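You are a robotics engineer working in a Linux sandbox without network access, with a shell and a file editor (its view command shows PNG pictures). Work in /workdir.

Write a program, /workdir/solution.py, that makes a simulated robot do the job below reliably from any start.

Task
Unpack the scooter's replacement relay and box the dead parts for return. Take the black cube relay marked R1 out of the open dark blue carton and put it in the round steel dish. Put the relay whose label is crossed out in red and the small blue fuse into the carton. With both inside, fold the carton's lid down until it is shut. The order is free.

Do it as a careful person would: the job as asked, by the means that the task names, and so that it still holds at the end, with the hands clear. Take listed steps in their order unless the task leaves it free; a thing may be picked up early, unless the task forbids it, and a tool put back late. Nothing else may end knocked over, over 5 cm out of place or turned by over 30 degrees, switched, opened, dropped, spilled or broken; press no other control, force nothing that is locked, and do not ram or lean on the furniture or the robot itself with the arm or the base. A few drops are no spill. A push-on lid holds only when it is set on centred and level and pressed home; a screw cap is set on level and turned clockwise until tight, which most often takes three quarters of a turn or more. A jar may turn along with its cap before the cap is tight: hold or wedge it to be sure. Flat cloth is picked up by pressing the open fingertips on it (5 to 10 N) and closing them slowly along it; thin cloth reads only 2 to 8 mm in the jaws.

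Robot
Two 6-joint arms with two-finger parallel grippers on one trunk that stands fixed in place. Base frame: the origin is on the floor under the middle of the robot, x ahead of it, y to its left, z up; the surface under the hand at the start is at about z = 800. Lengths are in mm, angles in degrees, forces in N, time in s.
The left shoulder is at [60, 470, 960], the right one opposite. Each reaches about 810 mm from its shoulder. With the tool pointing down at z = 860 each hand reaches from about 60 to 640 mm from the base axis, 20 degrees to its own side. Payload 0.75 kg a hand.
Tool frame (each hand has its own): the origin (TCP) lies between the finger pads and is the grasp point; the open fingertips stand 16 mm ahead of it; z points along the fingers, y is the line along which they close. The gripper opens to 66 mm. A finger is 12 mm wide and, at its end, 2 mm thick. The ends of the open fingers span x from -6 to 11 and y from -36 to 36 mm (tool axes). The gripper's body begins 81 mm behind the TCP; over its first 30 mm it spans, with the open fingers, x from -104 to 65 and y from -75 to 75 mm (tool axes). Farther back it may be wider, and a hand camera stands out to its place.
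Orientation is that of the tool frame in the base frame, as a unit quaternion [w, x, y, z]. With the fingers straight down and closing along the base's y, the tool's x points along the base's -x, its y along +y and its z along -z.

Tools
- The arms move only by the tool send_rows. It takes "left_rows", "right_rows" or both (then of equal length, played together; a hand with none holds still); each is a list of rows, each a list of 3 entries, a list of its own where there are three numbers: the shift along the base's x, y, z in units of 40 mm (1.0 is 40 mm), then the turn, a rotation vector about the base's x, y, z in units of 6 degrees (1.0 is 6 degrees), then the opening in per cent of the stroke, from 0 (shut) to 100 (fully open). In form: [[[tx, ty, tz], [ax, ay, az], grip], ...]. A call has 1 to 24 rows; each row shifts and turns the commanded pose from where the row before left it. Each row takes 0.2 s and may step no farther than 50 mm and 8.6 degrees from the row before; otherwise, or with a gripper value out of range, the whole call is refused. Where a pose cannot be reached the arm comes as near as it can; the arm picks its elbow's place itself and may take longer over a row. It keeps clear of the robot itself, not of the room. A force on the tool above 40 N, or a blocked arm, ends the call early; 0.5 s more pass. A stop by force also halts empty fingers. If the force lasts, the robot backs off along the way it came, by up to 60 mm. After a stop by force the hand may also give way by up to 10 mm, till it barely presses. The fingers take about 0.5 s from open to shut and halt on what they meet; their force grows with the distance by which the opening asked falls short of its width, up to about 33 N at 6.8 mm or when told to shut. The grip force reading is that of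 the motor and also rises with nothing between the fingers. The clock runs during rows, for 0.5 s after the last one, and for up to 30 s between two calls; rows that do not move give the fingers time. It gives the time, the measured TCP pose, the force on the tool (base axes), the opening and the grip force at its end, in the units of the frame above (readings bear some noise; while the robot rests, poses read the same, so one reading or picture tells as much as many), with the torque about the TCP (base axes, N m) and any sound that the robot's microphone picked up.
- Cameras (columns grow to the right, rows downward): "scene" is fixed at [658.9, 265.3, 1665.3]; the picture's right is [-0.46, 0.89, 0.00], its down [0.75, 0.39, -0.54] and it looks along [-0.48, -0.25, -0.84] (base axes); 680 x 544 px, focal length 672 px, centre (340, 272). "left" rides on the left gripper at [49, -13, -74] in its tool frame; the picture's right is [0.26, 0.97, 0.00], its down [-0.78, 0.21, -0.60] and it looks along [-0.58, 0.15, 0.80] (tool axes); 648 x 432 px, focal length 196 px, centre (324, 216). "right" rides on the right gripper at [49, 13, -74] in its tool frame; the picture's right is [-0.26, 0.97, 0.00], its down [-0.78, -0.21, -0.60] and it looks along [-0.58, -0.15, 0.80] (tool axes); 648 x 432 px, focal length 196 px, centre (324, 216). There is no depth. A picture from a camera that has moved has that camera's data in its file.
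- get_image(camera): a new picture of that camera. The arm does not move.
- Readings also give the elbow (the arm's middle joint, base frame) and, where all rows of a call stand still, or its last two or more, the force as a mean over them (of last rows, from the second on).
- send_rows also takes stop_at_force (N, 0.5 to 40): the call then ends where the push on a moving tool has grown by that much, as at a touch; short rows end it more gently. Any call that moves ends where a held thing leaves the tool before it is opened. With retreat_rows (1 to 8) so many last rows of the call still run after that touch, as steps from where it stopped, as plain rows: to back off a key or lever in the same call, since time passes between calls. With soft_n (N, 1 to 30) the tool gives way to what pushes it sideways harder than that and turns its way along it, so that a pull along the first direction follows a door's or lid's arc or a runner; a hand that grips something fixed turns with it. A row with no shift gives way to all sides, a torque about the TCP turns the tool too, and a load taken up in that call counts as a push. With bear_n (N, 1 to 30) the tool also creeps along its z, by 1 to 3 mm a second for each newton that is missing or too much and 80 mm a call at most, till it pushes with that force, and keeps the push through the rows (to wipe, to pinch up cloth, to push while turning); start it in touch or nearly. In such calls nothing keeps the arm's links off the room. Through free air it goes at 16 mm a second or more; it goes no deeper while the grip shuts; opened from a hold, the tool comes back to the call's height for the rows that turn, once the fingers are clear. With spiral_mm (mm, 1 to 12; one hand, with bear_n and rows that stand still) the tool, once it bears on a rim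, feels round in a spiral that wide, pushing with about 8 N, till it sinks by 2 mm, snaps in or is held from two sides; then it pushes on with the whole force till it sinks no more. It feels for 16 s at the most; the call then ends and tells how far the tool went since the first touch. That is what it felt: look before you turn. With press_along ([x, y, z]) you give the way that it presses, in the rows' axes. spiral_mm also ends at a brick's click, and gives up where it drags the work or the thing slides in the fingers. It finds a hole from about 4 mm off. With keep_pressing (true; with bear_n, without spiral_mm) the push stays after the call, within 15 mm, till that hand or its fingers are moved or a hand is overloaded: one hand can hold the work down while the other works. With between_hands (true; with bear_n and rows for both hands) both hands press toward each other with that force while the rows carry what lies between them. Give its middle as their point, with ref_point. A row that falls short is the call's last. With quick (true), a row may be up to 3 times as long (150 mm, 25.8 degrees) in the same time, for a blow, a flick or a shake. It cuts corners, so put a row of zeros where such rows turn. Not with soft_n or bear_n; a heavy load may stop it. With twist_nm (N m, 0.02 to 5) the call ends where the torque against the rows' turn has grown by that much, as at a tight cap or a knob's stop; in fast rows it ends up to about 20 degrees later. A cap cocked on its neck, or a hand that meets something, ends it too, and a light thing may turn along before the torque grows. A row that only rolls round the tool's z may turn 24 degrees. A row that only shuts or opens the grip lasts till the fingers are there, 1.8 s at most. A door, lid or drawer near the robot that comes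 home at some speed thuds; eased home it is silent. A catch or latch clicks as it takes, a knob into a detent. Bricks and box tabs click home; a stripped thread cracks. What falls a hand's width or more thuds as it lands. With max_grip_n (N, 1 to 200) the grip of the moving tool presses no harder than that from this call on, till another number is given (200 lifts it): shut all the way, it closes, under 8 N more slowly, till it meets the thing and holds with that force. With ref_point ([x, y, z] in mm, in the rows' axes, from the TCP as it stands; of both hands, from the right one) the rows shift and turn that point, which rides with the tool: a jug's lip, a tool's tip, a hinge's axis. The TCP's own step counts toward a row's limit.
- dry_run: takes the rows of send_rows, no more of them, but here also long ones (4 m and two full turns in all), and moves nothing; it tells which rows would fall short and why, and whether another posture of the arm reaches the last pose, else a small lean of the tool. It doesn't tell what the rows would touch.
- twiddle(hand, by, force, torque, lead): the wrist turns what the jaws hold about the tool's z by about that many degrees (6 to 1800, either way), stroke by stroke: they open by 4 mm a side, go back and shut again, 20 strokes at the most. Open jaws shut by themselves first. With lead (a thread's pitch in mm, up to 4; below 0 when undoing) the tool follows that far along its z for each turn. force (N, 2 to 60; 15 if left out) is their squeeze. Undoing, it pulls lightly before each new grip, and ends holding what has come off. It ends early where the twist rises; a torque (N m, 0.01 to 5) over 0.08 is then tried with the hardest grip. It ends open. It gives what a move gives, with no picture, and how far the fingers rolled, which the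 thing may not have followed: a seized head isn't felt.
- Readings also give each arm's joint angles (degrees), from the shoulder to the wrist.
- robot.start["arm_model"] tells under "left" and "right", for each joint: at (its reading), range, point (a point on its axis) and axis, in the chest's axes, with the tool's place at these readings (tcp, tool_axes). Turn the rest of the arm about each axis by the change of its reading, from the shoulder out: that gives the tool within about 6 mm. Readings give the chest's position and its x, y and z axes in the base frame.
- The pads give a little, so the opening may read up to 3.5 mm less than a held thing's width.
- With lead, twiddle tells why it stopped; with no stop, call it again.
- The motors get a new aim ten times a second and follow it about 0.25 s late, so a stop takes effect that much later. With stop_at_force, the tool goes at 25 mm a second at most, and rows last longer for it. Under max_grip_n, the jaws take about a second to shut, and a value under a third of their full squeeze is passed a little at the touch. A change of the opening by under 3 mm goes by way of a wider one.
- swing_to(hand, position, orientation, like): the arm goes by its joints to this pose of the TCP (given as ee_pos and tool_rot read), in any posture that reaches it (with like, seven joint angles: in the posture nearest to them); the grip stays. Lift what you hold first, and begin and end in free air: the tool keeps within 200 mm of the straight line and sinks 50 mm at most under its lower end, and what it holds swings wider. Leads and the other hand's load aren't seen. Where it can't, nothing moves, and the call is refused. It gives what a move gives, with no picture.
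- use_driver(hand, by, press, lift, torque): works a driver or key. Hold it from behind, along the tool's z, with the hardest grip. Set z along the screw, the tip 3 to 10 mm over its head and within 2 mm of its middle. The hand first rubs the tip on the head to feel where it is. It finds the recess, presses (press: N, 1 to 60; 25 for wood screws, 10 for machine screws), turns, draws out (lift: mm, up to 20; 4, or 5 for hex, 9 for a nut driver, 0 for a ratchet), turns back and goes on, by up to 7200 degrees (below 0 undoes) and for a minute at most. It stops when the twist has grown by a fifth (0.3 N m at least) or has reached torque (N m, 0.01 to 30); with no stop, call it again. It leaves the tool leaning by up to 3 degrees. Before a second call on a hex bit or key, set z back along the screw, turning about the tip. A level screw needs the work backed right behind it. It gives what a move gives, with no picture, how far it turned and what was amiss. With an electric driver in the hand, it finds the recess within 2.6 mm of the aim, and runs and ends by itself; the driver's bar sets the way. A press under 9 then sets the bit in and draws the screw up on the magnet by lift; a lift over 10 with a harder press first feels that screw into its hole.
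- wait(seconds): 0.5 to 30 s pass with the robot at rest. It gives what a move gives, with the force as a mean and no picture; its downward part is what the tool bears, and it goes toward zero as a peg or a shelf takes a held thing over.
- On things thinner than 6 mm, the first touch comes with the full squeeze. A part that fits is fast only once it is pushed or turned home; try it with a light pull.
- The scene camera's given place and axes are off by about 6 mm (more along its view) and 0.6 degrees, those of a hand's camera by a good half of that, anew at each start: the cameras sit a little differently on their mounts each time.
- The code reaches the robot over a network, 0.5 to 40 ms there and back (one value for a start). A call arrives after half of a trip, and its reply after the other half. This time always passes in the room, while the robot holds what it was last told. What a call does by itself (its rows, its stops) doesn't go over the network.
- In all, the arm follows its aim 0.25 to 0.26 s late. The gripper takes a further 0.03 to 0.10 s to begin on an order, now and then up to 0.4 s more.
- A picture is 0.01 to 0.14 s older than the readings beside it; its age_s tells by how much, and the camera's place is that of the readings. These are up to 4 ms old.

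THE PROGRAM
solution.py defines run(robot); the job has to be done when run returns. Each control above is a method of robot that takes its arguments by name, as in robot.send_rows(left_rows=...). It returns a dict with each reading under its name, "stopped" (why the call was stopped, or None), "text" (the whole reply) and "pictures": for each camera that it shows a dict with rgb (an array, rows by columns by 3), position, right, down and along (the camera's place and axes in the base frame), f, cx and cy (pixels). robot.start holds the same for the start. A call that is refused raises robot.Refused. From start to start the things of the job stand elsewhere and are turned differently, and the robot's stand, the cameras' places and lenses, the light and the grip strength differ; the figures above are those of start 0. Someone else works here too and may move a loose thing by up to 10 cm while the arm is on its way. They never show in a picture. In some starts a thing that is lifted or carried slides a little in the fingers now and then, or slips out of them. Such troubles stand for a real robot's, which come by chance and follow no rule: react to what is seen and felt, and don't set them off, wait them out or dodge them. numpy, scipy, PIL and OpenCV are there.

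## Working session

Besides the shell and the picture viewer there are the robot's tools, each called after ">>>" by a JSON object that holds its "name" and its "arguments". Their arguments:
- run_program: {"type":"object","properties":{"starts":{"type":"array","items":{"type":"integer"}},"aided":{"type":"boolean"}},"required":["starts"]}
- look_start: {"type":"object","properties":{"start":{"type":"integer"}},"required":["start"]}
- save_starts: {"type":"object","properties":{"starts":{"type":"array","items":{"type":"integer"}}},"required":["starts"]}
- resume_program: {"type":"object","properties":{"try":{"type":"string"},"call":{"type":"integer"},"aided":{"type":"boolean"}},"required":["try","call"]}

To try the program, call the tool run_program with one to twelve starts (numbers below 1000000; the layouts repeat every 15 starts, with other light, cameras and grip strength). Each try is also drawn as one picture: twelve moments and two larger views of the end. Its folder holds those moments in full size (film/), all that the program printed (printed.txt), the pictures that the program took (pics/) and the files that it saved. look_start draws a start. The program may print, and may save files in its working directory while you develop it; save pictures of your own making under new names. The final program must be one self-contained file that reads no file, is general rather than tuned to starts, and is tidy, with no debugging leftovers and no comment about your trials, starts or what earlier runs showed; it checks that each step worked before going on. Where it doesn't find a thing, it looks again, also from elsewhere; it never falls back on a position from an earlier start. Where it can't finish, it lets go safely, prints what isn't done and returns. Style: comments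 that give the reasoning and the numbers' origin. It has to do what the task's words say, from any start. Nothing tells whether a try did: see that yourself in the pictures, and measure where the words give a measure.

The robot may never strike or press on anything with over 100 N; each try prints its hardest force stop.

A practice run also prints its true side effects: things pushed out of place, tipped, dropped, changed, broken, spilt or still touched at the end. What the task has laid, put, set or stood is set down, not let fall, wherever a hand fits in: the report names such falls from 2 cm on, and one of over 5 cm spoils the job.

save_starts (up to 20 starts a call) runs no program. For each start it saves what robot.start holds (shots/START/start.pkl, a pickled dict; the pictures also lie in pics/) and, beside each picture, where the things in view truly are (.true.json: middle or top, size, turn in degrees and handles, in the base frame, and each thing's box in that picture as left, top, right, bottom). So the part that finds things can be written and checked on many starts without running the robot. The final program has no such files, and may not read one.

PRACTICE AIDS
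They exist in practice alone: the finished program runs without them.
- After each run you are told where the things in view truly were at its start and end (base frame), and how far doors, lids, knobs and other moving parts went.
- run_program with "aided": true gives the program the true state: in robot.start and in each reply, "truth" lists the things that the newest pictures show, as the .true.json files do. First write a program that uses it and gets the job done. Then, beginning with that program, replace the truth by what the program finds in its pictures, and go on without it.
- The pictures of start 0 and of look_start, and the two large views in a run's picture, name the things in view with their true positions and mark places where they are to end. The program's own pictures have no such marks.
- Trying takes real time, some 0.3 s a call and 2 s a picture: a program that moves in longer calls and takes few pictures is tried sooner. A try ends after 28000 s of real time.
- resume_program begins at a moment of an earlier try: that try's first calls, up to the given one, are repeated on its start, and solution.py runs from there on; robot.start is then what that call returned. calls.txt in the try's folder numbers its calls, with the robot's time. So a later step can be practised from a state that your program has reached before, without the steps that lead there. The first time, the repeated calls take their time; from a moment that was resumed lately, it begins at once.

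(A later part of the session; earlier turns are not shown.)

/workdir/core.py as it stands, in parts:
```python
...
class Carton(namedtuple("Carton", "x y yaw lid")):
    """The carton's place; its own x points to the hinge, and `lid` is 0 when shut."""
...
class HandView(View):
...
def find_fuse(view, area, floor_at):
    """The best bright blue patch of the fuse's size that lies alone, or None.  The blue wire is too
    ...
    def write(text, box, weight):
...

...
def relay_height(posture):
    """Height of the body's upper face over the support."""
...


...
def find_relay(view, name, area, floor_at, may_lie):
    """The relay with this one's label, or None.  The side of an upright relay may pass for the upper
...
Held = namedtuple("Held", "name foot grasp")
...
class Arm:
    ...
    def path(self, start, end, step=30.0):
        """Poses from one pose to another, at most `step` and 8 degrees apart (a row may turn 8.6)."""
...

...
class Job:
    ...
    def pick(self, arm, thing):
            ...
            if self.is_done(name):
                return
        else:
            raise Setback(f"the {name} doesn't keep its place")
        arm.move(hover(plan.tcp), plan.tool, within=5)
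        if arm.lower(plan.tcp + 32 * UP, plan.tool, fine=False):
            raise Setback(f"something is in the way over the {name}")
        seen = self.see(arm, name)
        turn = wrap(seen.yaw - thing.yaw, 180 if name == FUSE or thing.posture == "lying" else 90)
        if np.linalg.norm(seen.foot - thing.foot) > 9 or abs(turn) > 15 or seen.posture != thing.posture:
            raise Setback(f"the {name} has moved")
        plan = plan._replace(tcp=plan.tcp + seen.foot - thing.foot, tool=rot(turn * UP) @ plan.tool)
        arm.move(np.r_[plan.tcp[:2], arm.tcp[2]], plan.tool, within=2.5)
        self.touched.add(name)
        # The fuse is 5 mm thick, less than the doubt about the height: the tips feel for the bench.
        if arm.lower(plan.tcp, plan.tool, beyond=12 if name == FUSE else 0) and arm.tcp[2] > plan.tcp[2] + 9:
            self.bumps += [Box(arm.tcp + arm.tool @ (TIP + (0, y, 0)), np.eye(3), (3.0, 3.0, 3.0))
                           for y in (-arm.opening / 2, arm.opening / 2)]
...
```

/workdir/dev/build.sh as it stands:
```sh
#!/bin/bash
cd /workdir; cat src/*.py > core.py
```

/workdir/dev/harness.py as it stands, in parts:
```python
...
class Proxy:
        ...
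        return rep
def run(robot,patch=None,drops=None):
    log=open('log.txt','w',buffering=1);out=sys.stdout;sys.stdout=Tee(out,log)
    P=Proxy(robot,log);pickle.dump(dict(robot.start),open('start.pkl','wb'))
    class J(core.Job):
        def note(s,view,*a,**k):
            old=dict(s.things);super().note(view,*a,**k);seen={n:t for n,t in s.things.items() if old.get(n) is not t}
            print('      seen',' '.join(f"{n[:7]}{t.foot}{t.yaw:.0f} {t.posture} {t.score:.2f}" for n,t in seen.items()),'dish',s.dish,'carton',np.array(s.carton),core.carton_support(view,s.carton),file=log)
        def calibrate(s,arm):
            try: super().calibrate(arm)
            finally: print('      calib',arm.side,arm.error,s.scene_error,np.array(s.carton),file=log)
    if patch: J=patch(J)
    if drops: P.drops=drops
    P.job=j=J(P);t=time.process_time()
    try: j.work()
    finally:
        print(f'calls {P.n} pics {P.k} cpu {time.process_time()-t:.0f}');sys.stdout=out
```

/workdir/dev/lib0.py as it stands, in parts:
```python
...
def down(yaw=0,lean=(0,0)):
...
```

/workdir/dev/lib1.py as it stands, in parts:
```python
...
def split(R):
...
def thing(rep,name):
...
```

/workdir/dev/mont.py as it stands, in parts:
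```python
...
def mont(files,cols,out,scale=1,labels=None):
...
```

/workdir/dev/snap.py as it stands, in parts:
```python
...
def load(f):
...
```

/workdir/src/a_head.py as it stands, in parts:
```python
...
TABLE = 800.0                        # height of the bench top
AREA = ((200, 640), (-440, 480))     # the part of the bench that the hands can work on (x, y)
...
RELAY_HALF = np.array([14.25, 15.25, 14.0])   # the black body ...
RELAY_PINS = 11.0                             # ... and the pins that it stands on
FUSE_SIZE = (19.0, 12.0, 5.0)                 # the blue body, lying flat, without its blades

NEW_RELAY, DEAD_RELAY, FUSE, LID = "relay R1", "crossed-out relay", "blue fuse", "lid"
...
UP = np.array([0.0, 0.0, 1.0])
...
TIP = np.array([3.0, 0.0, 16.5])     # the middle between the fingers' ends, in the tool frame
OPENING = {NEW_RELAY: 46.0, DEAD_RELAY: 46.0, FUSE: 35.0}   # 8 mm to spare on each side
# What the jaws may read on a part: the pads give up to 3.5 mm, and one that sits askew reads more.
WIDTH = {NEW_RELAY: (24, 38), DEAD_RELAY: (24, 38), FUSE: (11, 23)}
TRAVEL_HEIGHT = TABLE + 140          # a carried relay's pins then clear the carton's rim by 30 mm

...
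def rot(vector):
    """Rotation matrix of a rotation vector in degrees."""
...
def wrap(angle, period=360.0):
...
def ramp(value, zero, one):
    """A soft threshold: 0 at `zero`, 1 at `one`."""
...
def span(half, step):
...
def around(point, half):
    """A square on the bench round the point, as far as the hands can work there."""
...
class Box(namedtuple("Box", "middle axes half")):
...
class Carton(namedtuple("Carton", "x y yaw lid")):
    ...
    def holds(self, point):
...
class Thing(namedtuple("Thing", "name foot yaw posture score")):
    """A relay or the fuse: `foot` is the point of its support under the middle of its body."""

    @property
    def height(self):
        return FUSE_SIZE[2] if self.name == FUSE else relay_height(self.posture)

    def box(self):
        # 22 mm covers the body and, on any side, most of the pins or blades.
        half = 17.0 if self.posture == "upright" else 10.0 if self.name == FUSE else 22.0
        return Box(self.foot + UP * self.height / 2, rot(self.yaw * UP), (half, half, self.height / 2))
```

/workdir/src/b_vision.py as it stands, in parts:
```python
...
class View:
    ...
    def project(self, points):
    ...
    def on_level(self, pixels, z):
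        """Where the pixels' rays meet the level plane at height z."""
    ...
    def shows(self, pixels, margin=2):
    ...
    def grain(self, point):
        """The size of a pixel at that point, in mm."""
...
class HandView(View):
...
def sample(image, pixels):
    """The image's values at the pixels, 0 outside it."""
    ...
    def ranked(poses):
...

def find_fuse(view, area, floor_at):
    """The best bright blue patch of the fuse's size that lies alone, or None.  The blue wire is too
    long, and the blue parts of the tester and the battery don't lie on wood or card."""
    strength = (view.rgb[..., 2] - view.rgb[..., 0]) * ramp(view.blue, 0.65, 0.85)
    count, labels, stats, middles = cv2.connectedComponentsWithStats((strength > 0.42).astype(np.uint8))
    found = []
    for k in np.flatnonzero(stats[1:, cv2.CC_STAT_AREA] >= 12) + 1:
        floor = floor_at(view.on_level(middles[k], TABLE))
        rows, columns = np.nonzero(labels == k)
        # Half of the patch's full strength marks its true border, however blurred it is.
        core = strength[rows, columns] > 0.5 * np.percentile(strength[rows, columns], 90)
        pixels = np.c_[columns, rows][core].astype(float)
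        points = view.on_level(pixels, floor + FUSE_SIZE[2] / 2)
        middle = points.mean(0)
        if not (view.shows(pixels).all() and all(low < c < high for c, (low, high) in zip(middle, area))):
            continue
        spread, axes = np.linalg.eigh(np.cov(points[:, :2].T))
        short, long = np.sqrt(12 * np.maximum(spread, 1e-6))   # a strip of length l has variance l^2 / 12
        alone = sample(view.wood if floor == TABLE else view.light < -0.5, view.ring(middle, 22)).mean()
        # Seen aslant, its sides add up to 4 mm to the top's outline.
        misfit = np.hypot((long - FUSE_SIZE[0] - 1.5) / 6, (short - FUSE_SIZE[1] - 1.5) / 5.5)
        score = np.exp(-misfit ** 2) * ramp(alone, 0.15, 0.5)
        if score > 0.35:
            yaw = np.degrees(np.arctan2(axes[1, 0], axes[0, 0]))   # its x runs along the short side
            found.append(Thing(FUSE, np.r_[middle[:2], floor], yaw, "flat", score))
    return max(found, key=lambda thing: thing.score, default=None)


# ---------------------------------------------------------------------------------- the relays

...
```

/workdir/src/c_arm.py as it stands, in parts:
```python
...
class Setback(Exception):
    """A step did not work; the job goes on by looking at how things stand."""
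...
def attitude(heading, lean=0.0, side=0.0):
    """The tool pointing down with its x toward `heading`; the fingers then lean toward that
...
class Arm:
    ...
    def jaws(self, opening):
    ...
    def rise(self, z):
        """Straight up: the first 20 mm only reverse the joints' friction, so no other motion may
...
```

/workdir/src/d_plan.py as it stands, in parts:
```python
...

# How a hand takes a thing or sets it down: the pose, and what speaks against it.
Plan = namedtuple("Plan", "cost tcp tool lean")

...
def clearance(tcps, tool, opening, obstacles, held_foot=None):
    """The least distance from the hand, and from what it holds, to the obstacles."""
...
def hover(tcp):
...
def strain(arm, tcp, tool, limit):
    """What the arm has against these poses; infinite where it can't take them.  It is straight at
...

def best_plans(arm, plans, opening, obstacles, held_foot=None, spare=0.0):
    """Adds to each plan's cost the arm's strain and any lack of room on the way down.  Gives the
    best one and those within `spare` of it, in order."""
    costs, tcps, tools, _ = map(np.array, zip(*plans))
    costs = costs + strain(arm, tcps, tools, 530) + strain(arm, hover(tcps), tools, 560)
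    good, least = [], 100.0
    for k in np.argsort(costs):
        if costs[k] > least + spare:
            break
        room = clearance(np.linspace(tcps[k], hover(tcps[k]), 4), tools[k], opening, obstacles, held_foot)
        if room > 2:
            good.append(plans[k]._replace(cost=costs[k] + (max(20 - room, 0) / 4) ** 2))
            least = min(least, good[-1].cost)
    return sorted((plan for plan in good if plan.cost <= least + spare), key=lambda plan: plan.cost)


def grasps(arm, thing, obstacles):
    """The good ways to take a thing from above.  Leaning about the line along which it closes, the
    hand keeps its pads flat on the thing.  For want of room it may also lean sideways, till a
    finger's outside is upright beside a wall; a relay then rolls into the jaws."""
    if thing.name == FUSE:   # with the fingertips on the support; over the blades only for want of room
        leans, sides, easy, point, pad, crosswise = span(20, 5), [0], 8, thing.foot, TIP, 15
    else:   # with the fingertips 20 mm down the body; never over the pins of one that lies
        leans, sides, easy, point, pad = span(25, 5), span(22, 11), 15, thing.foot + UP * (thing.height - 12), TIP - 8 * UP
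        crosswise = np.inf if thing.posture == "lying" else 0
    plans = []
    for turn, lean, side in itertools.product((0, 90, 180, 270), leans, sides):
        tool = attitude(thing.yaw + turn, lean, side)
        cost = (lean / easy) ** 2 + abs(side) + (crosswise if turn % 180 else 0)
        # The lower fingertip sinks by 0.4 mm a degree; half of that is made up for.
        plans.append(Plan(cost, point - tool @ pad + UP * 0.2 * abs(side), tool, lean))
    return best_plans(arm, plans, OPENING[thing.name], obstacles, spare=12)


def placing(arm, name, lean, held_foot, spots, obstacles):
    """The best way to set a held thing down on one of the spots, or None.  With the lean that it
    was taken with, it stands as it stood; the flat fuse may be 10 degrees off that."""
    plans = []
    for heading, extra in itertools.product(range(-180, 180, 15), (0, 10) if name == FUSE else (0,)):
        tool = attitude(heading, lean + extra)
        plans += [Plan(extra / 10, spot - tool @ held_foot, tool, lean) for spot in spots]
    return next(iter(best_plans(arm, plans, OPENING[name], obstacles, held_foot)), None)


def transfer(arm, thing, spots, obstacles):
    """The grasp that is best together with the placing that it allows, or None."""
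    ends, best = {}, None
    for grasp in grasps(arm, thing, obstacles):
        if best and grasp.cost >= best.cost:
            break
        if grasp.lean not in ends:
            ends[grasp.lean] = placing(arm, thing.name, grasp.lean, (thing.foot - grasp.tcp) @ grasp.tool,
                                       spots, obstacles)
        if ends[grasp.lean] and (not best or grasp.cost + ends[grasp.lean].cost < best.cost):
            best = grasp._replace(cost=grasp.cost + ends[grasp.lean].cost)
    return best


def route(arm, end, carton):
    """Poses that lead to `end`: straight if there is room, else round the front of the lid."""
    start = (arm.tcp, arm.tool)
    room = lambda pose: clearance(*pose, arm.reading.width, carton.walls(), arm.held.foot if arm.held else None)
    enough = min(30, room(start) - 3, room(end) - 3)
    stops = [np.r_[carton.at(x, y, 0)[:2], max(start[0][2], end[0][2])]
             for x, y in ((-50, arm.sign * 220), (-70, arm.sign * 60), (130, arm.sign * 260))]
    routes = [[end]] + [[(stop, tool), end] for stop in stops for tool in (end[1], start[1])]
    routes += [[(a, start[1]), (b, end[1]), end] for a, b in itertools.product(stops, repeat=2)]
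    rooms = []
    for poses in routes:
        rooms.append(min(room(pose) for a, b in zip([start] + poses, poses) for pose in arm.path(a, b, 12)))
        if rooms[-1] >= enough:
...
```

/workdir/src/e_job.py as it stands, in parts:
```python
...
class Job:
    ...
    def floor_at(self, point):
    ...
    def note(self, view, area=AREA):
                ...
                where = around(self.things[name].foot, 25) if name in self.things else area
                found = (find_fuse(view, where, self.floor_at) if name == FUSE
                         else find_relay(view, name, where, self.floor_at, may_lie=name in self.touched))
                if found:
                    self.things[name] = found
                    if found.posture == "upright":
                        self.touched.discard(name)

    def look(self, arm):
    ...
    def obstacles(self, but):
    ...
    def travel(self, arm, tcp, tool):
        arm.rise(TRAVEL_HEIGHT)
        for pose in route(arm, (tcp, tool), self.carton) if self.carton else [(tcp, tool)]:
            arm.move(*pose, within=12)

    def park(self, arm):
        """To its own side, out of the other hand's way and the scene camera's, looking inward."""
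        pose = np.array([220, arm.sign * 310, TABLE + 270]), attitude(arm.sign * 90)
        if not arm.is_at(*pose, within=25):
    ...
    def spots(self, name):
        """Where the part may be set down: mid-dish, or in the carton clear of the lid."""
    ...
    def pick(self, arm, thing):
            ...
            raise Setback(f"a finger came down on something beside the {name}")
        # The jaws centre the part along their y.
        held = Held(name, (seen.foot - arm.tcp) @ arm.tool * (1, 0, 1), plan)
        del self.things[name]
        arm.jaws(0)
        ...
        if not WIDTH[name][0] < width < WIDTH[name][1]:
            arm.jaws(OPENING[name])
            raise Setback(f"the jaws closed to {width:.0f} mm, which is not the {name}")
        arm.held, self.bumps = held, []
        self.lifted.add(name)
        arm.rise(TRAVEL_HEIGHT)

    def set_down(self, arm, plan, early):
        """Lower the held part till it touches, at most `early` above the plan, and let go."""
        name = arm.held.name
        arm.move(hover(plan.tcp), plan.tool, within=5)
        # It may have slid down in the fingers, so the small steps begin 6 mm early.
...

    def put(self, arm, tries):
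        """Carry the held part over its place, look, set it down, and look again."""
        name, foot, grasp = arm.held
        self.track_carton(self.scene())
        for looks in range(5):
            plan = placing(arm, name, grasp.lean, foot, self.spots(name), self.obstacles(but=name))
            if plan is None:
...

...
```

```bash
cd /workdir && python - <<'E'
p='src/d_plan.py';s=open(p).read()
s=s.replace('''# How a hand takes a thing or sets it down: the pose, and what speaks against it.
Plan = namedtuple("Plan", "cost tcp tool lean")''','''# How a hand takes a thing or sets it down, and what speaks against that.
Plan = namedtuple("Plan", "cost tcp tool lean opening")''')
s=s.replace("def best_plans(arm, plans, opening, obstacles, held_foot=None, spare=0.0):","def best_plans(arm, plans, obstacles, held_foot=None, spare=0.0):")
s=s.replace("costs, tcps, tools, _ = map(np.array, zip(*plans))","costs, tcps, tools, _, openings = map(np.array, zip(*plans))")
s=s.replace("tools[k], opening, obstacles, held_foot)","tools[k], openings[k], obstacles, held_foot)")
old=s[s.index("def grasps(arm"):s.index("def route(")]
new='''def grasps(arm, thing, obstacles):
    """The good ways to take a thing from above.  Leaning about the line along which it closes, the
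    hand keeps its pads flat on the thing.  For want of room it may close over the blades or pins,
    or lean sideways till a finger's outside is upright; a relay then rolls into the jaws."""
    if thing.name == FUSE:   # with the fingertips on the support
        leans, sides, easy, point, pad = span(20, 5), [0], 8, thing.foot, TIP
    else:   # with the fingertips 20 mm down the body
        leans, sides, easy, point, pad = span(25, 5), span(22, 11), 15, thing.top - 12 * UP, TIP - 8 * UP
    plans = []
    for turn, lean, side in itertools.product((0, 90, 180, 270), leans, sides):
        tool = attitude(thing.yaw + turn, lean, side)
        awkward = turn % 180 and thing.posture != "upright"
        pins = RELAY_PINS if awkward and thing.name != FUSE else 0.0
        # Leaning sideways sinks one fingertip by 0.4 mm a degree; half of that is made up for.
        tcp = point + rot(thing.yaw * UP) @ (-pins / 2, 0, 0.2 * abs(side)) - tool @ pad
        plans.append(Plan((lean / easy) ** 2 + abs(side) + (18 if awkward else 0), tcp, tool, lean,
                          OPENING[thing.name] + pins))
    return best_plans(arm, plans, obstacles, spare=12)


def placing(arm, held, spots, obstacles):
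    """The best way to set a held thing down on one of the spots, or None.  With the lean that it
    was taken with, it stands as it stood; the flat fuse may be 10 degrees off that."""
    plans = []
    for heading, extra in itertools.product(range(-180, 180, 15), (0, 10) if held.name == FUSE else (0,)):
        tool = attitude(heading, held.grasp.lean + extra)
        plans += [held.grasp._replace(cost=extra / 10, tcp=spot - tool @ held.foot, tool=tool) for spot in spots]
    return next(iter(best_plans(arm, plans, obstacles, held.foot)), None)


def holding(thing, grasp):
    """What the hand holds after this grasp.  The jaws centre the thing along their y."""
    return Held(thing.name, (thing.foot - grasp.tcp) @ grasp.tool * (1, 0, 1), grasp)


def transfer(arm, thing, spots, obstacles):
    """The grasp that is best together with the placing that it allows, or None."""
    ends, best = {}, None
    for grasp in grasps(arm, thing, obstacles):
        if best and grasp.cost >= best.cost:
            break
        kind = grasp.lean, grasp.opening
        if kind not in ends:
            ends[kind] = placing(arm, holding(thing, grasp), spots, obstacles)
        if ends[kind] and (not best or grasp.cost + ends[kind].cost < best.cost):
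            best = grasp._replace(cost=grasp.cost + ends[kind].cost)
    return best


'''
s=s.replace(old,new);open(p,'w').write(s)

p='src/a_head.py';s=open(p).read()
s=s.replace('''    def box(self):
        # 22 mm''','''    @property
    def top(self):
        return self.foot + UP * self.height

    def box(self):
        # 22 mm''')
s=s.replace('''# What the jaws may read on a part: the pads give up to 3.5 mm, and one that sits askew reads more.
WIDTH = {NEW_RELAY: (24, 38), DEAD_RELAY: (24, 38), FUSE: (11, 23)}''','''# What the jaws may read on a part: the pads give up to 3.5 mm, and askew or over the pins it is wider.
WIDTH = {NEW_RELAY: (24, 42), DEAD_RELAY: (24, 42), FUSE: (11, 23)}''')
open(p,'w').write(s)

p='src/e_job.py';s=open(p).read()
s=s.replace('''        arm.rise(TRAVEL_HEIGHT)
        arm.opening = OPENING[name]
        for looks in range(5):
            plan = self.grasp(arm, thing)
            if plan is None:
                raise Setback(f"the {arm.side} hand can't get at the {name}")
''','''        arm.rise(TRAVEL_HEIGHT)
        for looks in range(5):
            plan = self.grasp(arm, thing)
            if plan is None:
                raise Setback(f"the {arm.side} hand can't get at the {name}")
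            arm.opening = plan.opening
''')
s=s.replace('''        # The jaws centre the part along their y.
        held = Held(name, (seen.foot - arm.tcp) @ arm.tool * (1, 0, 1), plan)
''','''        held = holding(seen, plan._replace(tcp=arm.tcp, tool=arm.tool))
''')
s=s.replace('''            arm.jaws(OPENING[name])
            raise Setback(f"the jaws closed''','''            arm.jaws(plan.opening)
            raise Setback(f"the jaws closed''')
s=s.replace('''        arm.jaws(OPENING[name])
        arm.rise(TRAVEL_HEIGHT)''','''        arm.jaws(plan.opening)
        arm.rise(TRAVEL_HEIGHT)''')
s=s.replace("        name, foot, grasp = arm.held\n","        name = arm.held.name\n")
s=s.replace("placing(arm, name, grasp.lean, foot, self.spots(name), self.obstacles(but=name))","placing(arm, arm.held, self.spots(name), self.obstacles(but=name))")
s=s.replace('''                found = (find_fuse(view, where, self.floor_at) if name == FUSE
                         else find_relay(view, name, where, self.floor_at, may_lie=name in self.touched))
                if found:
                    self.things[name] = found
                    if found.posture == "upright":
                        self.touched.discard(name)
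''','''                found = (find_fuse if name == FUSE else find_relay)(view, name, where, self.floor_at, name in self.touched)
                if found:
                    self.things[name] = found
                    if found.posture in ("upright", "flat"):
                        self.touched.discard(name)
''')
open(p,'w').write(s)
E
grep -n "OPENING\|Held" src/*.py; bash dev/build.sh; time OMP_NUM_THREADS=1 python dev/t_near.py
```

```text
src/a_head.py:37:OPENING = {NEW_RELAY: 46.0, DEAD_RELAY: 46.0, FUSE: 35.0}   # 8 mm to spare on each side
src/c_arm.py:8:Held = namedtuple("Held", "name foot grasp")
src/d_plan.py:79:                          OPENING[thing.name] + pins))
src/d_plan.py:95:    return Held(thing.name, (thing.foot - grasp.tcp) @ grasp.tool * (1, 0, 1), grasp)
relay R1 lying out [5, 7, 10, 10, 10, 10]
relay R1 lying in [2, 3, 7, 9, 10, 10]
relay R1 lying front [4, 6, 8, 10, 10, 10]
relay R1 lying back [0, 1, 6, 10, 10, 10]
relay R1 upright out [4, 8, 10, 10, 10, 10]
relay R1 upright in [2, 5, 9, 10, 10, 10]
blue fuse flat out [4, 7, 8, 9, 10, 10]
real	1m15.164s
user	2m19.813s
sys	0m0.547s
```

```bash
cd /workdir && cp src/d_plan.py /tmp/d_plan_90.py && python - <<'E'
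p='src/d_plan.py';s=open(p).read()
old=s[s.index("def grasps(arm"):s.index("def placing(")]
new='''def grasps(arm, thing, obstacles):
    """The good ways to take a thing from above.  Leaning about the line along which it closes, the
    hand keeps its pads flat on the thing.  For want of room it may close askew or over the pins, or
    lean sideways till a finger's outside is upright; the thing then turns into the jaws."""
    box = thing.box()
    if thing.name == FUSE:   # with the fingertips on the support
        leans, sides, easy, point, pad = span(20, 5), [0], 8, thing.foot, TIP
    else:   # with the fingertips 20 mm down the body
        leans, sides, easy, point, pad = span(25, 5), span(22, 11), 15, box.middle + UP * (box.half[2] - 12), TIP - 8 * UP
    plans = []
    for turn, lean, side in itertools.product(range(0, 360, 15), leans, sides):
        tool = attitude(thing.yaw + turn, lean, side)
        square = turn % (90 if thing.posture == "upright" else 180) == 0
        cost = (lean / easy) ** 2 + abs(side) + (0 if square else 18 + abs(wrap(turn, 90)) / 3)
        width = 2 * np.abs(rot(turn * UP)[:, 1]) @ box.half
        # Leaning sideways sinks one fingertip by 0.4 mm a degree; half of that is made up for.
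        plans.append(Plan(cost, point + 0.2 * abs(side) * UP - tool @ pad, tool, lean, round(width + 2 * JAW_ROOM)))
    return best_plans(arm, plans, obstacles, spare=12)


'''
s=s.replace(old,new);open(p,'w').write(s)
p='src/a_head.py';s=open(p).read()
old=s[s.index("    @property\n    def height"):]
new='''    def box(self):
        """The room that it takes.  It is gripped along its y; pins or blades point along its x."""
        pins = RELAY_PINS * (self.posture == "lying")
        half = (tuple(np.divide((FUSE_SIZE[1], FUSE_SIZE[0], FUSE_SIZE[2]), 2) + (6, 0, 0)) if self.name == FUSE
                else (RELAY_SIDE / 2 + pins / 2, RELAY_SIDE / 2, relay_height(self.posture) / 2))
        axes = rot(self.yaw * UP)
        return Box(self.foot + axes @ (-pins / 2, 0, half[2]), axes, half)

'''
s=s.replace(old,new)
s=s.replace("OPENING = {","RELAY_SIDE=30.0\nJAW_ROOM=8.0\nOPENING = {")
open(p,'w').write(s)
E
bash dev/build.sh; time OMP_NUM_THREADS=1 python dev/t_near.py
```

```text
relay R1 lying out [10, 10, 10, 10, 10, 10]
relay R1 lying in [10, 10, 7, 9, 10, 10]
relay R1 lying front [10, 10, 10, 10, 10, 10]
relay R1 lying back [3, 5, 8, 10, 10, 10]
relay R1 upright out [10, 10, 10, 10, 10, 10]
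relay R1 upright in [10, 10, 9, 10, 10, 10]
blue fuse flat out [10, 10, 10, 10, 10, 10]
real	3m56.537s
user	6m41.409s
sys	0m0.666s
```

```bash
cd /workdir && python - <<'E'
p='src/a_head.py';s=open(p).read()
old=s[s.index("RELAY_SIDE=30.0"):s.index("TRAVEL_HEIGHT =")]
s=s.replace(old,'''JAW_ROOM = 8.0                       # between each open finger and the part
''')
s=s.replace('''FUSE_SIZE = (19.0, 12.0, 5.0)                 # the blue body, lying flat, without its blades''','''FUSE_SIZE = (12.0, 19.0, 5.0)                 # the blue body, lying flat ...
FUSE_BLADES = 6.5                             # ... and the blades that stand out along its x''')
old=s[s.index("    def box(self):\n        \"\"\"The room"):]
s=s.replace(old,'''    def box(self):
        """The room that it takes; on which side the fuse has its blades isn't known."""
        pins = RELAY_PINS if self.posture == "lying" else 0.0
        size = (np.add(FUSE_SIZE, (2 * FUSE_BLADES, 0, 0)) if self.name == FUSE
                else np.r_[2 * RELAY_HALF[:2] + (pins, 0), relay_height(self.posture)])
        axes = rot(self.yaw * UP)
        return Box(self.foot + axes @ (-pins / 2, 0, size[2] / 2), axes, tuple(size / 2))


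''')
open(p,'w').write(s)

p='src/b_vision.py';s=open(p).read()
old=s[s.index("def find_fuse("):s.index("# ---------------------------------------------------------------------------------- the relays")]
new='''def fuse_patches(view, area, floor_at, posture):
    """The blue patches of the fuse's size that lie alone.  The blue wire is too long, and the blue
    parts of the tester and the battery don't lie on wood or card.  Standing on its edge, the fuse
    looks narrower and darker."""
    least, width, height = (0.42, FUSE_SIZE[0], FUSE_SIZE[2]) if posture == "flat" else (0.2, 7.0, FUSE_SIZE[0])
    strength = (view.rgb[..., 2] - view.rgb[..., 0]) * ramp(view.blue, 0.65, 0.85)
    _, labels, stats, middles = cv2.connectedComponentsWithStats((strength > least).astype(np.uint8))
    for k in np.flatnonzero(stats[1:, cv2.CC_STAT_AREA] >= 12) + 1:
        floor = floor_at(view.on_level(middles[k], TABLE))
        rows, columns = np.nonzero(labels == k)
        # Half of the patch's full strength marks its true border, however blurred it is.
        core = strength[rows, columns] > 0.5 * np.percentile(strength[rows, columns], 90)
        pixels = np.c_[columns, rows][core].astype(float)
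        points = view.on_level(pixels, floor + height / 2)
        middle = points.mean(0)
        if not (view.shows(pixels).all() and all(low < c < high for c, (low, high) in zip(middle, area))):
            continue
        spread, axes = np.linalg.eigh(np.cov(points[:, :2].T))
        short, long = np.sqrt(12 * np.maximum(spread, 1e-6))   # a strip of length l has variance l^2 / 12
        ring = view.ring(middle, 22)
        alone = sample(view.wood if floor == TABLE else view.light < -0.5, ring).mean()
        # Seen aslant, its sides add up to 3 mm to the top's outline.
        misfit = np.hypot((long - FUSE_SIZE[1] - 1.5) / 6, (short - width - 1.5) / 5.5)
        yaw = np.degrees(np.arctan2(axes[1, 0], axes[0, 0]))
        yield Thing(FUSE, np.r_[middle[:2], floor], yaw, posture, np.exp(-misfit ** 2) * ramp(alone, 0.15, 0.5))


def find_fuse(view, name, area, floor_at, may_have_tipped):
    for posture, least in (("flat", 0.35), ("on edge", 0.5))[:1 + may_have_tipped]:
        best = max(fuse_patches(view, area, floor_at, posture), key=lambda thing: thing.score, default=None)
        if best and best.score > least:
            return best
    return None


'''
s=s.replace(old,new);open(p,'w').write(s)

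p='src/d_plan.py';s=open(p).read()
old=s[s.index("def best_plans("):s.index("def route(")]
new='''def ranked(arm, plans, obstacles, held_foot=None):
    """The plans that can be carried out, best first.  Each one's cost grows by the arm's strain and,
    worked out only when its turn comes, by any lack of room on the way down."""
    costs, tcps, tools, _, openings = map(np.array, zip(*plans))
    costs = costs + strain(arm, tcps, tools, 530) + strain(arm, hover(tcps), tools, 560)
    ready = []
    for k in np.argsort(costs)[:np.isfinite(costs).sum()]:
        while ready and ready[0].cost <= costs[k]:
            yield ready.pop(0)
        room = clearance(np.linspace(tcps[k], hover(tcps[k]), 4), tools[k], openings[k], obstacles, held_foot)
        if room > 2:
            ready.append(plans[k]._replace(cost=costs[k] + (max(20 - room, 0) / 4) ** 2))
            ready.sort(key=lambda plan: plan.cost)
    yield from ready


def grasps(arm, thing, obstacles):
    """The ways to take a thing from above, best first.  Leaning about the line along which it closes,
    the hand keeps its pads flat on the thing.  For want of room it may close askew or over the pins,
    or lean sideways till a finger's outside is upright; the thing then turns into the jaws."""
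    box = thing.box()
    if thing.name == FUSE:   # with the fingertips on the support
        leans, sides, easy, point, pad = span(20, 5), [0], 8, thing.foot, TIP
    else:   # with the fingertips 20 mm down the body
        leans, sides, easy, point, pad = span(25, 5), span(22, 11), 15, box.middle + UP * (box.half[2] - 12), TIP - 8 * UP
    plans = []
    for turn, lean, side in itertools.product(range(0, 360, 15), leans, sides):
        tool = attitude(thing.yaw + turn, lean, side)
        square = turn % (90 if thing.posture == "upright" else 180) == 0
        cost = (lean / easy) ** 2 + 1.5 * abs(side) + (0 if square else 18 + abs(wrap(turn, 90)) / 3)
        width = 2 * np.abs(rot(turn * UP)[:, 1]) @ box.half
        # Leaning sideways sinks one fingertip by 0.4 mm a degree; half of that is made up for.
        plans.append(Plan(cost, point + 0.2 * abs(side) * UP - tool @ pad, tool, lean, width + 2 * JAW_ROOM))
    return ranked(arm, plans, obstacles)


def holding(thing, grasp):
    """What the hand holds after this grasp.  The jaws centre the thing along their y."""
    return Held(thing.name, (thing.foot - grasp.tcp) @ grasp.tool * (1, 0, 1), grasp)


def placing(arm, held, spots, obstacles):
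    """The best way to set a held thing down on one of the spots, or None.  With the lean that it
    was taken with, it stands as it stood; the flat fuse may be 10 degrees off that."""
    plans = []
    for heading, extra in itertools.product(range(-180, 180, 15), (0, 10) if held.name == FUSE else (0,)):
        tool = attitude(heading, held.grasp.lean + extra)
        plans += [held.grasp._replace(cost=extra / 10, tcp=spot - tool @ held.foot, tool=tool) for spot in spots]
    return next(ranked(arm, plans, obstacles, held.foot), None)


def transfer(arm, thing, spots, obstacles):
    """The grasp that is best together with the placing that its lean allows, or None."""
    ends, best = {}, None
    for grasp in grasps(arm, thing, obstacles):
        if best and grasp.cost >= best.cost:
            break
        if grasp.lean not in ends:
            ends[grasp.lean] = placing(arm, holding(thing, grasp), spots, obstacles)
        if ends[grasp.lean] and (not best or grasp.cost + ends[grasp.lean].cost < best.cost):
            best = grasp._replace(cost=grasp.cost + ends[grasp.lean].cost)
    return best


'''
s=s.replace(old,new);open(p,'w').write(s)

p='src/e_job.py';s=open(p).read()
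old=s[s.index("        held = holding(seen"):s.index("        self.lifted.add(name)")]
new='''        grasp = plan._replace(tcp=arm.tcp, tool=arm.tool)
        del self.things[name]
        arm.jaws(0)
        arm.jaws(0)   # they may start up to 0.5 s late
        width = arm.reading.width
        # The pads give up to 3.5 mm; the fuse may be held by its thin way.
        if not (2.5 if name == FUSE else 24) < width < plan.opening - JAW_ROOM:
            arm.jaws(plan.opening)
            raise Setback(f"the jaws closed to {width:.0f} mm, which is not the {name}")
        arm.held, self.bumps = holding(seen, grasp._replace(opening=width + 2 * JAW_ROOM)), []
'''
s=s.replace(old,new);open(p,'w').write(s)
E
bash dev/build.sh; cd dev; cat > t_fuse.py <<'E'
from snap import *
from multiprocessing import Pool
def one(f):
    v=load(f)
    if v.carton is None or 'calibrate' in v.d['where']: return []
    fl=lambda p:TABLE+(4 if v.carton.holds(np.r_[p[:2],800]) else 0)
    area=AREA if v.cam=='scene' else around(v.tcp,170)
    flat=find_fuse(v,FUSE,area,fl,False)
    T=[t for t in v.d['truth'] or [] if t['name']=='blown fuse']
    out=[]
    for t in fuse_patches(v,area,fl,'on edge'):
        if t.score>.35 and not(flat and np.linalg.norm(flat.foot-t.foot)<15):
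            out.append((f.split('/')[-2]+':'+f.split('_')[-2],v.cam,t.foot,round(t.yaw),round(t.score,2),T and (np.array(T[0]['centre']),T[0]['tilt'],T[0]['yaw'])))
    return out
if __name__=='__main__':
    fs=sorted(f for p in sys.argv[1:] for f in glob.glob(f'/workdir/runs/{p}/snap_*'));print(len(fs))
    R=sum(Pool(2).map(one,fs),[]);pickle.dump(R,open('fuse.pkl','wb'));print(len(R))
    seen=set();ims=[];lab=[]
    for r in R:
        key=(r[0].split(':')[0],r[1],tuple((r[2][:2]/12).round()))
        if key in seen: continue
        seen.add(key);v=load(r[0]);c=r[2]+UP*6;p=v.project(c);k=int(40/v.grain(c))
        ims.append(cv2.resize(cv2.getRectSubPix(v.bgr,(2*k,2*k),tuple(map(float,p))),(130,130),interpolation=cv2.INTER_CUBIC));lab.append(f"{r[1][0]} {r[4]:.2f} {r[2][0]:.0f}")
    print(len(ims));mont(ims[:72],12,'m1.png',1.0,lab[:72])
    for r in R:
        if r[0].startswith('018_start45') and int(r[0][-3:])<180: print(*r)
E
OMP_NUM_THREADS=1 python t_fuse.py '01[6-8]*'
```

```text
824
116
80
018_start45:033 scene [341.4  64.5 804. ] -115 0.93 (array([ 297., -130.,  802.]), 87, -90.0)
018_start45:036 scene [341.7  64.4 804. ] -120 0.91 (array([ 297., -130.,  802.]), 87, -90.0)
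018_start45:038 left [347.5  66.3 804. ] -121 0.43 (array([ 297., -130.,  802.]), 87, -90.0)
018_start45:038 left [468.2  90.1 800. ] -99 0.48 (array([ 297., -130.,  802.]), 87, -90.0)
018_start45:047 left [354.4  21.2 804. ] -171 0.84 (array([ 297., -130.,  802.]), 87, -90.0)
018_start45:059 scene [341.9  64.5 804. ] -116 0.98 (array([ 297., -130.,  802.]), 87, -90.0)
018_start45:131 scene [340.5  64.8 804. ] -126 0.94 (array([ 298., -124.,  809.]), 180, -37.0)
018_start45:144 right [ 302.  -120.9  800. ] -127 0.45 (array([ 298., -124.,  809.]), 180, -37.0)
018_start45:147 right [357.4  12.8 804. ] 144 0.42 (array([ 298., -124.,  809.]), 180, -37.0)
018_start45:152 right [367.7 -10.2 804. ] -102 0.53 (array([ 298., -124.,  809.]), 180, -37.0)
018_start45:156 scene [341.6  63.9 804. ] -119 0.94 (array([ 298., -124.,  809.]), 180, -37.0)
018_start45:172 right [350.5  51.5 804. ] -103 0.38 (array([ 298., -124.,  809.]), 180, -37.0)
```

View /workdir/dev/m1.png

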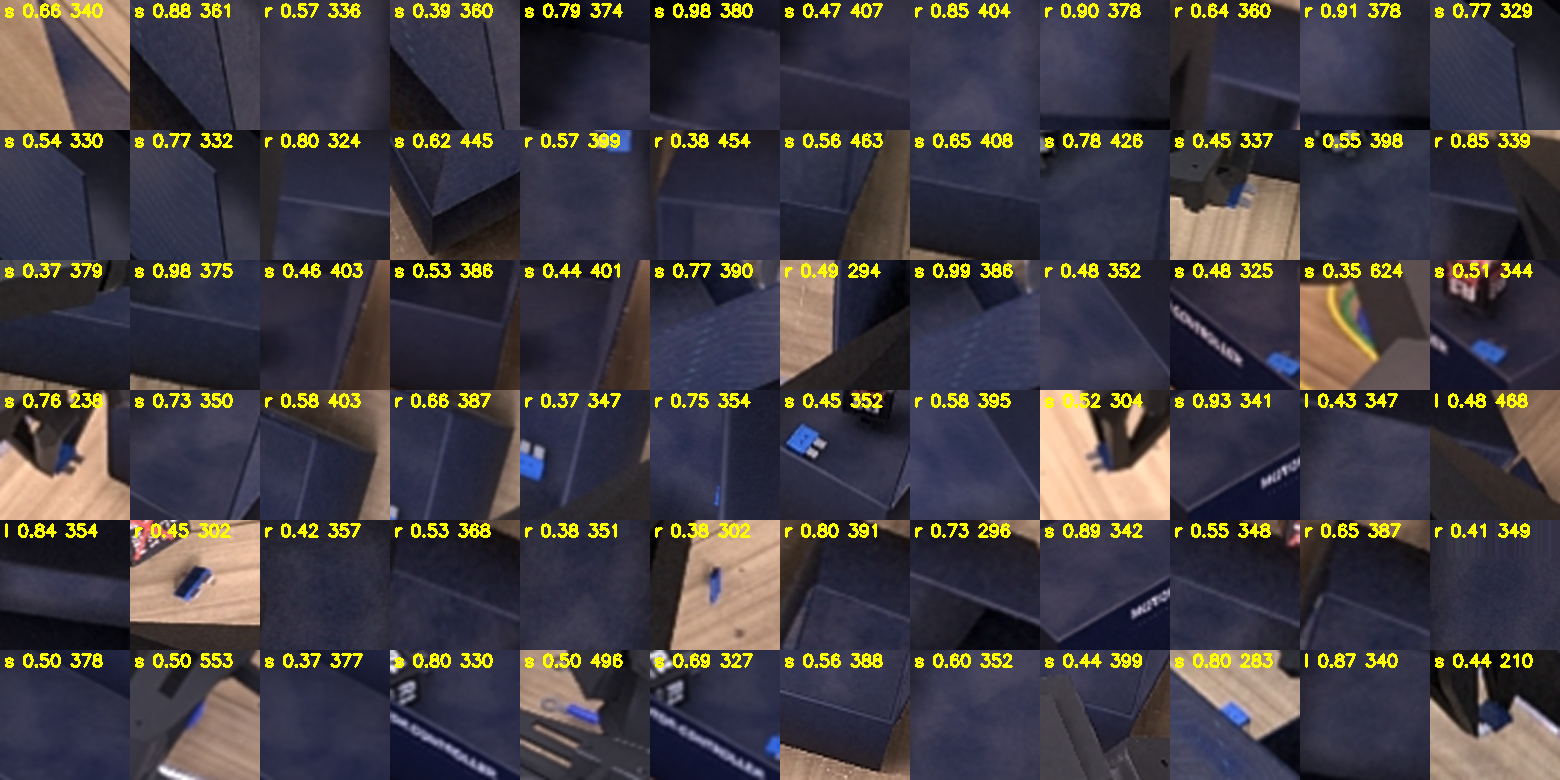

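```bash
cd /workdir && python - <<'E'
p='src/b_vision.py';s=open(p).read()
old=s[s.index("def fuse_patches("):s.index("# ---------------------------------------------------------------------------------- the relays")]
new='''def fuse_patches(view, area, floor_at, posture):
    """The blue patches, scored by how well they match the fuse's size and lie alone.  The blue wire
    is too long, and the blue parts of the tester and the battery don't lie on wood or card."""
    if posture == "flat":
        (width, length, height), company = FUSE_SIZE, (0.15, 0.5)
        strength = (view.rgb[..., 2] - view.rgb[..., 0]) * ramp(view.blue, 0.65, 0.85)
    else:   # on its edge it is as dark as the carton, so it has to stand on bare wood
        (height, length, width), company = FUSE_SIZE, (0.6, 0.85)
        strength = ramp(view.blue, 0.4, 0.9)
    _, labels, stats, middles = cv2.connectedComponentsWithStats((strength > 0.42).astype(np.uint8))
    for k in np.flatnonzero(stats[1:, cv2.CC_STAT_AREA] >= 12) + 1:
        floor = floor_at(view.on_level(middles[k], TABLE))
        rows, columns = np.nonzero(labels == k)
        # Half of the patch's full strength marks its true border, however blurred it is.
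        core = strength[rows, columns] > 0.5 * np.percentile(strength[rows, columns], 90)
        pixels = np.c_[columns, rows][core].astype(float)
        points = view.on_level(pixels, floor + height / 2)
        middle = points.mean(0)
        if not (view.shows(pixels).all() and all(low < c < high for c, (low, high) in zip(middle, area))):
            continue
        spread, axes = np.linalg.eigh(np.cov(points[:, :2].T))
        short, long = np.sqrt(12 * np.maximum(spread, 1e-6))   # a strip of length l has variance l^2 / 12
        ground = view.light < -0.5 if floor > TABLE and posture == "flat" else view.wood
        alone = ramp(sample(ground, view.ring(middle, 22)).mean(), *company)
        # Seen aslant, its sides add to the top's outline.
        misfit = np.hypot((long - length - 0.3 * height) / 6, (short - width - 0.3 * height) / 5.5)
        yaw = np.degrees(np.arctan2(axes[1, 0], axes[0, 0]))
        yield Thing(FUSE, np.r_[middle[:2], floor], yaw, posture, np.exp(-misfit ** 2) * alone)


def find_fuse(view, name, area, floor_at, may_have_tipped):
    for posture in ("flat", "on edge")[:1 + may_have_tipped]:
        best = max(fuse_patches(view, area, floor_at, posture), key=lambda thing: thing.score, default=None)
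        if best and best.score > 0.35:
            return best
    return None


'''
s=s.replace(old,new);open(p,'w').write(s)
E
bash dev/build.sh; cd dev; OMP_NUM_THREADS=1 python t_fuse.py '01[6-8]*'
```

```text
824
28
8
018_start45:144 right [ 303.2 -119.4  800. ] -131 0.55 (array([ 298., -124.,  809.]), 180, -37.0)
018_start45:169 right [ 303.3 -119.2  800. ] -132 0.43 (array([ 298., -124.,  809.]), 180, -37.0)
```

View /workdir/dev/m1.png

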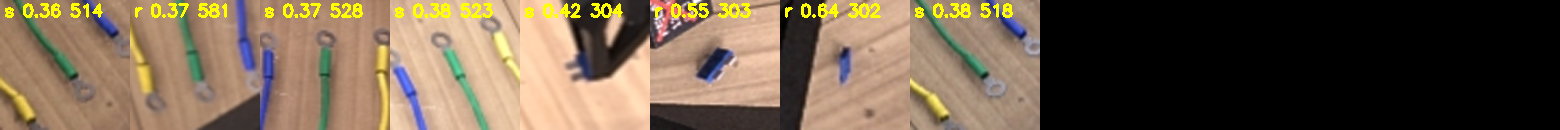

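```bash
cd /workdir/dev && cat > t1.py <<'E'
from snap import *
c=np.array([301,-122,806.])
for n in (131,133,135,144,147,150,154,156):
    v=load(f'018_start45:{n}');bg=np.log(v.rgb[...,2]/v.rgb[...,1]);out=[]
    for st in (ramp(v.blue,.4,.9),ramp(bg,.25,.6)):
        _,lab,stats,mid=cv2.connectedComponentsWithStats((st>.42).astype(np.uint8));p=v.project(c)
        k=np.linalg.norm(mid[1:]-p,axis=1).argmin()+1;r,cc=np.nonzero(lab==k);P=v.on_level(np.c_[cc,r].astype(float),806)
        e,a=np.linalg.eigh(np.cov(P[:,:2].T));out+=[P.mean(0),np.sqrt(12*e),round(np.degrees(np.arctan2(a[1,0],a[0,0]))),len(r),round(sample(v.wood,v.ring(P.mean(0),22)).mean(),2),'|']
    print(n,v.cam,round(v.grain(c),2),*out)
E
python t1.py
```

```text
131 scene 1.44 [ 301.2 -120.3  806. ] [ 3.9 18.2] -132 21 1.0 | [ 302.2 -121.3  806. ] [ 4.8 24.4] -132 36 1.0 |
133 left 1.24 [ 304.1 -121.8  806. ] [12.2 17.5] -139 132 0.83 | [ 304.2 -121.9  806. ] [12.7 19.1] -147 149 0.84 |
135 left 1.66 [321.  -21.1 806. ] [0.  3.5] -94 2 0.0 | [297.5 -26.  806. ] [2.2 4. ] -150 3 0.0 |
144 right 1.09 [ 303.2 -119.4  806. ] [ 9.8 18. ] -131 158 1.0 | [ 303.  -119.3  806. ] [10.6 18.5] -132 176 1.0 |
147 right 0.97 [ 302.  -122.4  806. ] [ 5. 17.] -125 113 1.0 | [ 302. -122.  806.] [ 6.  17.6] -127 137 1.0 |
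150 right 1.3 [ 302.9 -121.9  806. ] [ 4.9 16.5] -127 37 1.0 | [ 303.3 -122.1  806. ] [ 5.4 16.7] -126 46 1.0 |
154 right 1.59 [ 301.9 -128.3  806. ] [ 5.3 18.8] -127 32 1.0 | [ 302.  -128.4  806. ] [ 5.6 20.8] -127 38 1.0 |
156 scene 1.44 [ 301.2 -120.3  806. ] [ 3.9 18.2] -132 21 1.0 | [ 302.5 -121.5  806. ] [ 4.8 25. ] -131 37 1.0 |
```

```bash
cd /workdir && python - <<'E'
p='src/b_vision.py';s=open(p).read()
s=s.replace("strength = ramp(view.blue, 0.4, 0.9)","strength = ramp(view.rgb[..., 2] / view.rgb[..., 1], 1.3, 1.8)")
s=s.replace('''        # Seen aslant, its sides add to the top's outline.
        misfit = np.hypot((long - length - 0.3 * height) / 6, (short - width - 0.3 * height) / 5.5)''','''        # Seen aslant, its sides add some 2 mm to the top's outline.
        misfit = np.hypot((long - length - 1.5) / 6, (short - width - 2) / 5.5)''')
open(p,'w').write(s)
E
bash dev/build.sh; cd dev; OMP_NUM_THREADS=1 python t_fuse.py '01[3-8]*'
```

```text
1198
43
4
018_start45:131 scene [ 301.7 -120.8  800. ] -131 0.78 (array([ 298., -124.,  809.]), 180, -37.0)
018_start45:144 right [ 303.1 -119.3  800. ] -134 0.62 (array([ 298., -124.,  809.]), 180, -37.0)
018_start45:147 right [ 301.9 -122.1  800. ] -126 0.67 (array([ 298., -124.,  809.]), 180, -37.0)
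018_start45:150 right [ 303.4 -122.3  800. ] -127 0.71 (array([ 298., -124.,  809.]), 180, -37.0)
018_start45:154 right [ 302.  -128.5  800. ] -128 0.9 (array([ 298., -124.,  809.]), 180, -37.0)
018_start45:156 scene [ 301.6 -120.7  800. ] -132 0.8 (array([ 298., -124.,  809.]), 180, -37.0)
018_start45:169 right [ 303.3 -119.2  800. ] -133 0.62 (array([ 298., -124.,  809.]), 180, -37.0)
018_start45:172 right [ 302.1 -122.3  800. ] -127 0.8 (array([ 298., -124.,  809.]), 180, -37.0)
018_start45:175 right [ 303.9 -121.8  800. ] -126 0.44 (array([ 298., -124.,  809.]), 180, -37.0)
018_start45:179 right [ 301.7 -128.2  800. ] -127 0.91 (array([ 298., -124.,  809.]), 180, -37.0)
```

View /workdir/dev/m1.png

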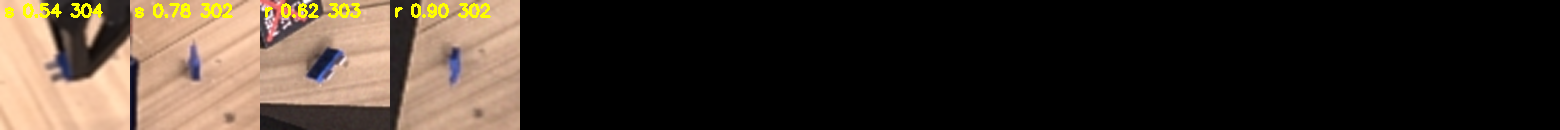

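```bash
cd /workdir && python - <<'E'
p='src/e_job.py';s=open(p).read()
s=s.replace('if found.posture in ("upright", "flat"):','if found.posture == "upright":')
s=s.replace('''        turn = wrap(seen.yaw - thing.yaw, 180 if name == FUSE or thing.posture == "lying" else 90)
        if np.linalg.norm(seen.foot - thing.foot) > 9 or abs(turn) > 15 or seen.posture != thing.posture:''','''        turn = wrap(seen.yaw - thing.yaw, 90 if thing.posture == "upright" else 180)
        if np.linalg.norm(seen.foot - thing.foot) > 9 or abs(turn) > 15 or seen.box().half != thing.box().half:''')
open(p,'w').write(s)
p='dev/harness.py';s=open(p).read()
s=s.replace("        def calibrate(s,arm):","""        def grasp(s,arm,thing):
            p=super().grasp(arm,thing)
            if p: print(f"      plan {arm.side} {thing.name} c{p.cost:.1f} lean{p.lean:.0f} side{np.degrees(np.arcsin(p.tool[2,1])):.0f} turn{core.wrap(np.degrees(np.arctan2(-p.tool[1,1],-p.tool[0,1]))-90-thing.yaw):.0f} open{p.opening:.0f}",file=log)
            return p
        def calibrate(s,arm):""")
s=s.replace("def run(robot,patch=None,drops=None):","def run(robot,patch=None,drops=None,resume=None):")
s=s.replace("    P.job=j=J(P);t=time.process_time()\n","""    if resume:   # (run, snap number, parts that fell)
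        import glob
        P.start={**pickle.load(open(f'/workdir/runs/{resume[0]}/start.pkl','rb')),**{k:v for k,v in robot.start.items() if k not in('pictures','arm_model')}};P.last=P.start
    P.job=j=J(P);t=time.process_time()
    if resume:
        d=pickle.load(open(glob.glob(f'/workdir/runs/{resume[0]}/snap_{resume[1]:03d}_*')[0],'rb'))
        j.carton=core.Carton(*d['carton']);j.dish=d['dish'];j.scene_error=d['scene_error'];j.start_views={a:[] for a in j.arms}
        for a,e in zip(j.arms,d['errors']): a.error=e;a.calibrated=bool(e.any())
        j.touched=set(resume[2]);j.lifted=set(resume[2])
""")
open(p,'w').write(s)
E
bash dev/build.sh; sed -n '34,37p;129,132p' runs/018_start46/calls.txt | cut -c1-120;  sed -n '129,132p' runs/018_start45/calls.txt | cut -c1-120
cat > dev/res.sh <<'E'
# res.sh run snap names
cat > /workdir/solution.py <<F
import sys; sys.path.insert(0,'/workdir/dev')
import harness
from core import *
def run(robot): harness.run(robot,resume=('$1',$2,[$3]))
F
E
bash dev/res.sh 018_start46 36 NEW_RELAY
```

```text
34 41.4 s send_rows
35 42.3 s send_rows
36 42.4 s get_image
37 48.4 s send_rows
129 166.7 s send_rows
130 167.4 s send_rows
131 168.4 s send_rows
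132 169.1 s send_rows
129 128.2 s send_rows
130 128.9 s send_rows
131 128.9 s get_image
132 133.6 s send_rows
```

>>> {"name": "resume_program", "arguments": {"try": "018_start46", "call": 36, "aided": true}}

```text
start 46: the program ran to its end; ended at 328 s after 248 calls; force stops 0; side effects: relay held was dropped, not set down; relay was let fall 6 cm into its place; picture: runs/019_start46/film.png
truly, at the start (base frame, mm): relay middle [340.0, 0.0, 824.0], turned -90.0 degrees; steel dish middle [339.0, 273.0, 812.0], turned 136.0 degrees; crossed-out relay middle [296.0, -262.0, 820.0], turned 140.0 degrees; controller carton top [340.0, 0.0, 804.0], turned -90.0 degrees; blown fuse middle [297.0, -180.0, 802.0], turned -90.0 degrees; controller carton middle [340.0, 0.0, 836.0], turned -90.0 degrees; carton lid middle [422.0, 0.0, 949.0], turned to 95.0 degrees (shut 0.0, open 170.0); blue ring lug middle [491.0, -126.0, 803.0], turned -85.0 degrees; relay middle [530.0, 130.0, 820.0], turned -76.0 degrees; green ring lug middle [525.0, -114.0, 803.0], turned -89.0 degrees; yellow ring lug middle [559.0, -102.0, 803.0], turned -93.0 degrees
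truly, at the end (base frame, mm): relay middle [319.0, 70.0, 818.0], turned -164.0 degrees; steel dish middle [339.0, 273.0, 812.0], turned 136.0 degrees; crossed-out relay middle [320.0, 17.0, 824.0], turned 90.0 degrees; controller carton top [333.0, -7.0, 804.0], turned -93.0 degrees; blown fuse middle [324.0, -22.0, 806.0], turned -90.0 degrees; controller carton middle [333.0, -7.0, 836.0], turned -93.0 degrees; carton lid middle [416.0, -12.0, 949.0], turned to 96.4 degrees (shut 0.0, open 170.0); socket wrench middle [515.0, -334.0, 806.0], turned -81.0 degrees; lead battery middle [540.0, 340.0, 851.0], turned 2.0 degrees; right bench drawer middle [355.0, -290.0, 684.0], slid to 0.0 (shut 0.0, open 320.0); left bench drawer middle [355.0, 390.0, 684.0], slid to 0.0 (shut 0.0, open 320.0); blue ring lug middle [491.0, -126.0, 803.0], turned -85.0 degrees; insulating tape middle [520.0, -490.0, 809.0], turned -90.0 degrees
truly, parts that move: carton lid turns from 0 (shut) to 170 (open) degrees: 95 at the start, 95 to 96.4 on the way, 96.4 at the end; left bench drawer slides from 0 (shut) to 320 (open) mm: 0 at the start, 0 to 0 on the way, 0 at the end; right bench drawer slides from 0 (shut) to 320 (open) mm: 0 at the start, 0 to 0 on the way, 0 at the end; tester power switch turns from -16 (shut) to 16 (open) degrees: -16 at the start, -16 to -16 on the way, -16 at the end; relay test button slides from 0 (shut) to 4 (open) mm: -0 at the start, -0 to -0 on the way, -0 at the end; green multimeter dial turns from 0 (shut) to 180 (open) degrees: 0 at the start, 0 to 0 on the way, 0 at the end
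Setback: the dish is not where it was.
Setback: the dish is not where it was.
Setback: the pictures of the carton don't agree.
Setback: the pictures of the carton don't agree.
Setback: the pictures of the carton don't agree.
Setback: the pictures of the carton don't agree.
Setback: the pictures of the carton don't agree.
Setback: the dish is not where it was.
The blue fuse is in its place.
The crossed-out relay is in its place.
Not done: the relay R1 is not in its place.
Not done: the lid is not shut.
calls 248 pics 63 cpu 62
```

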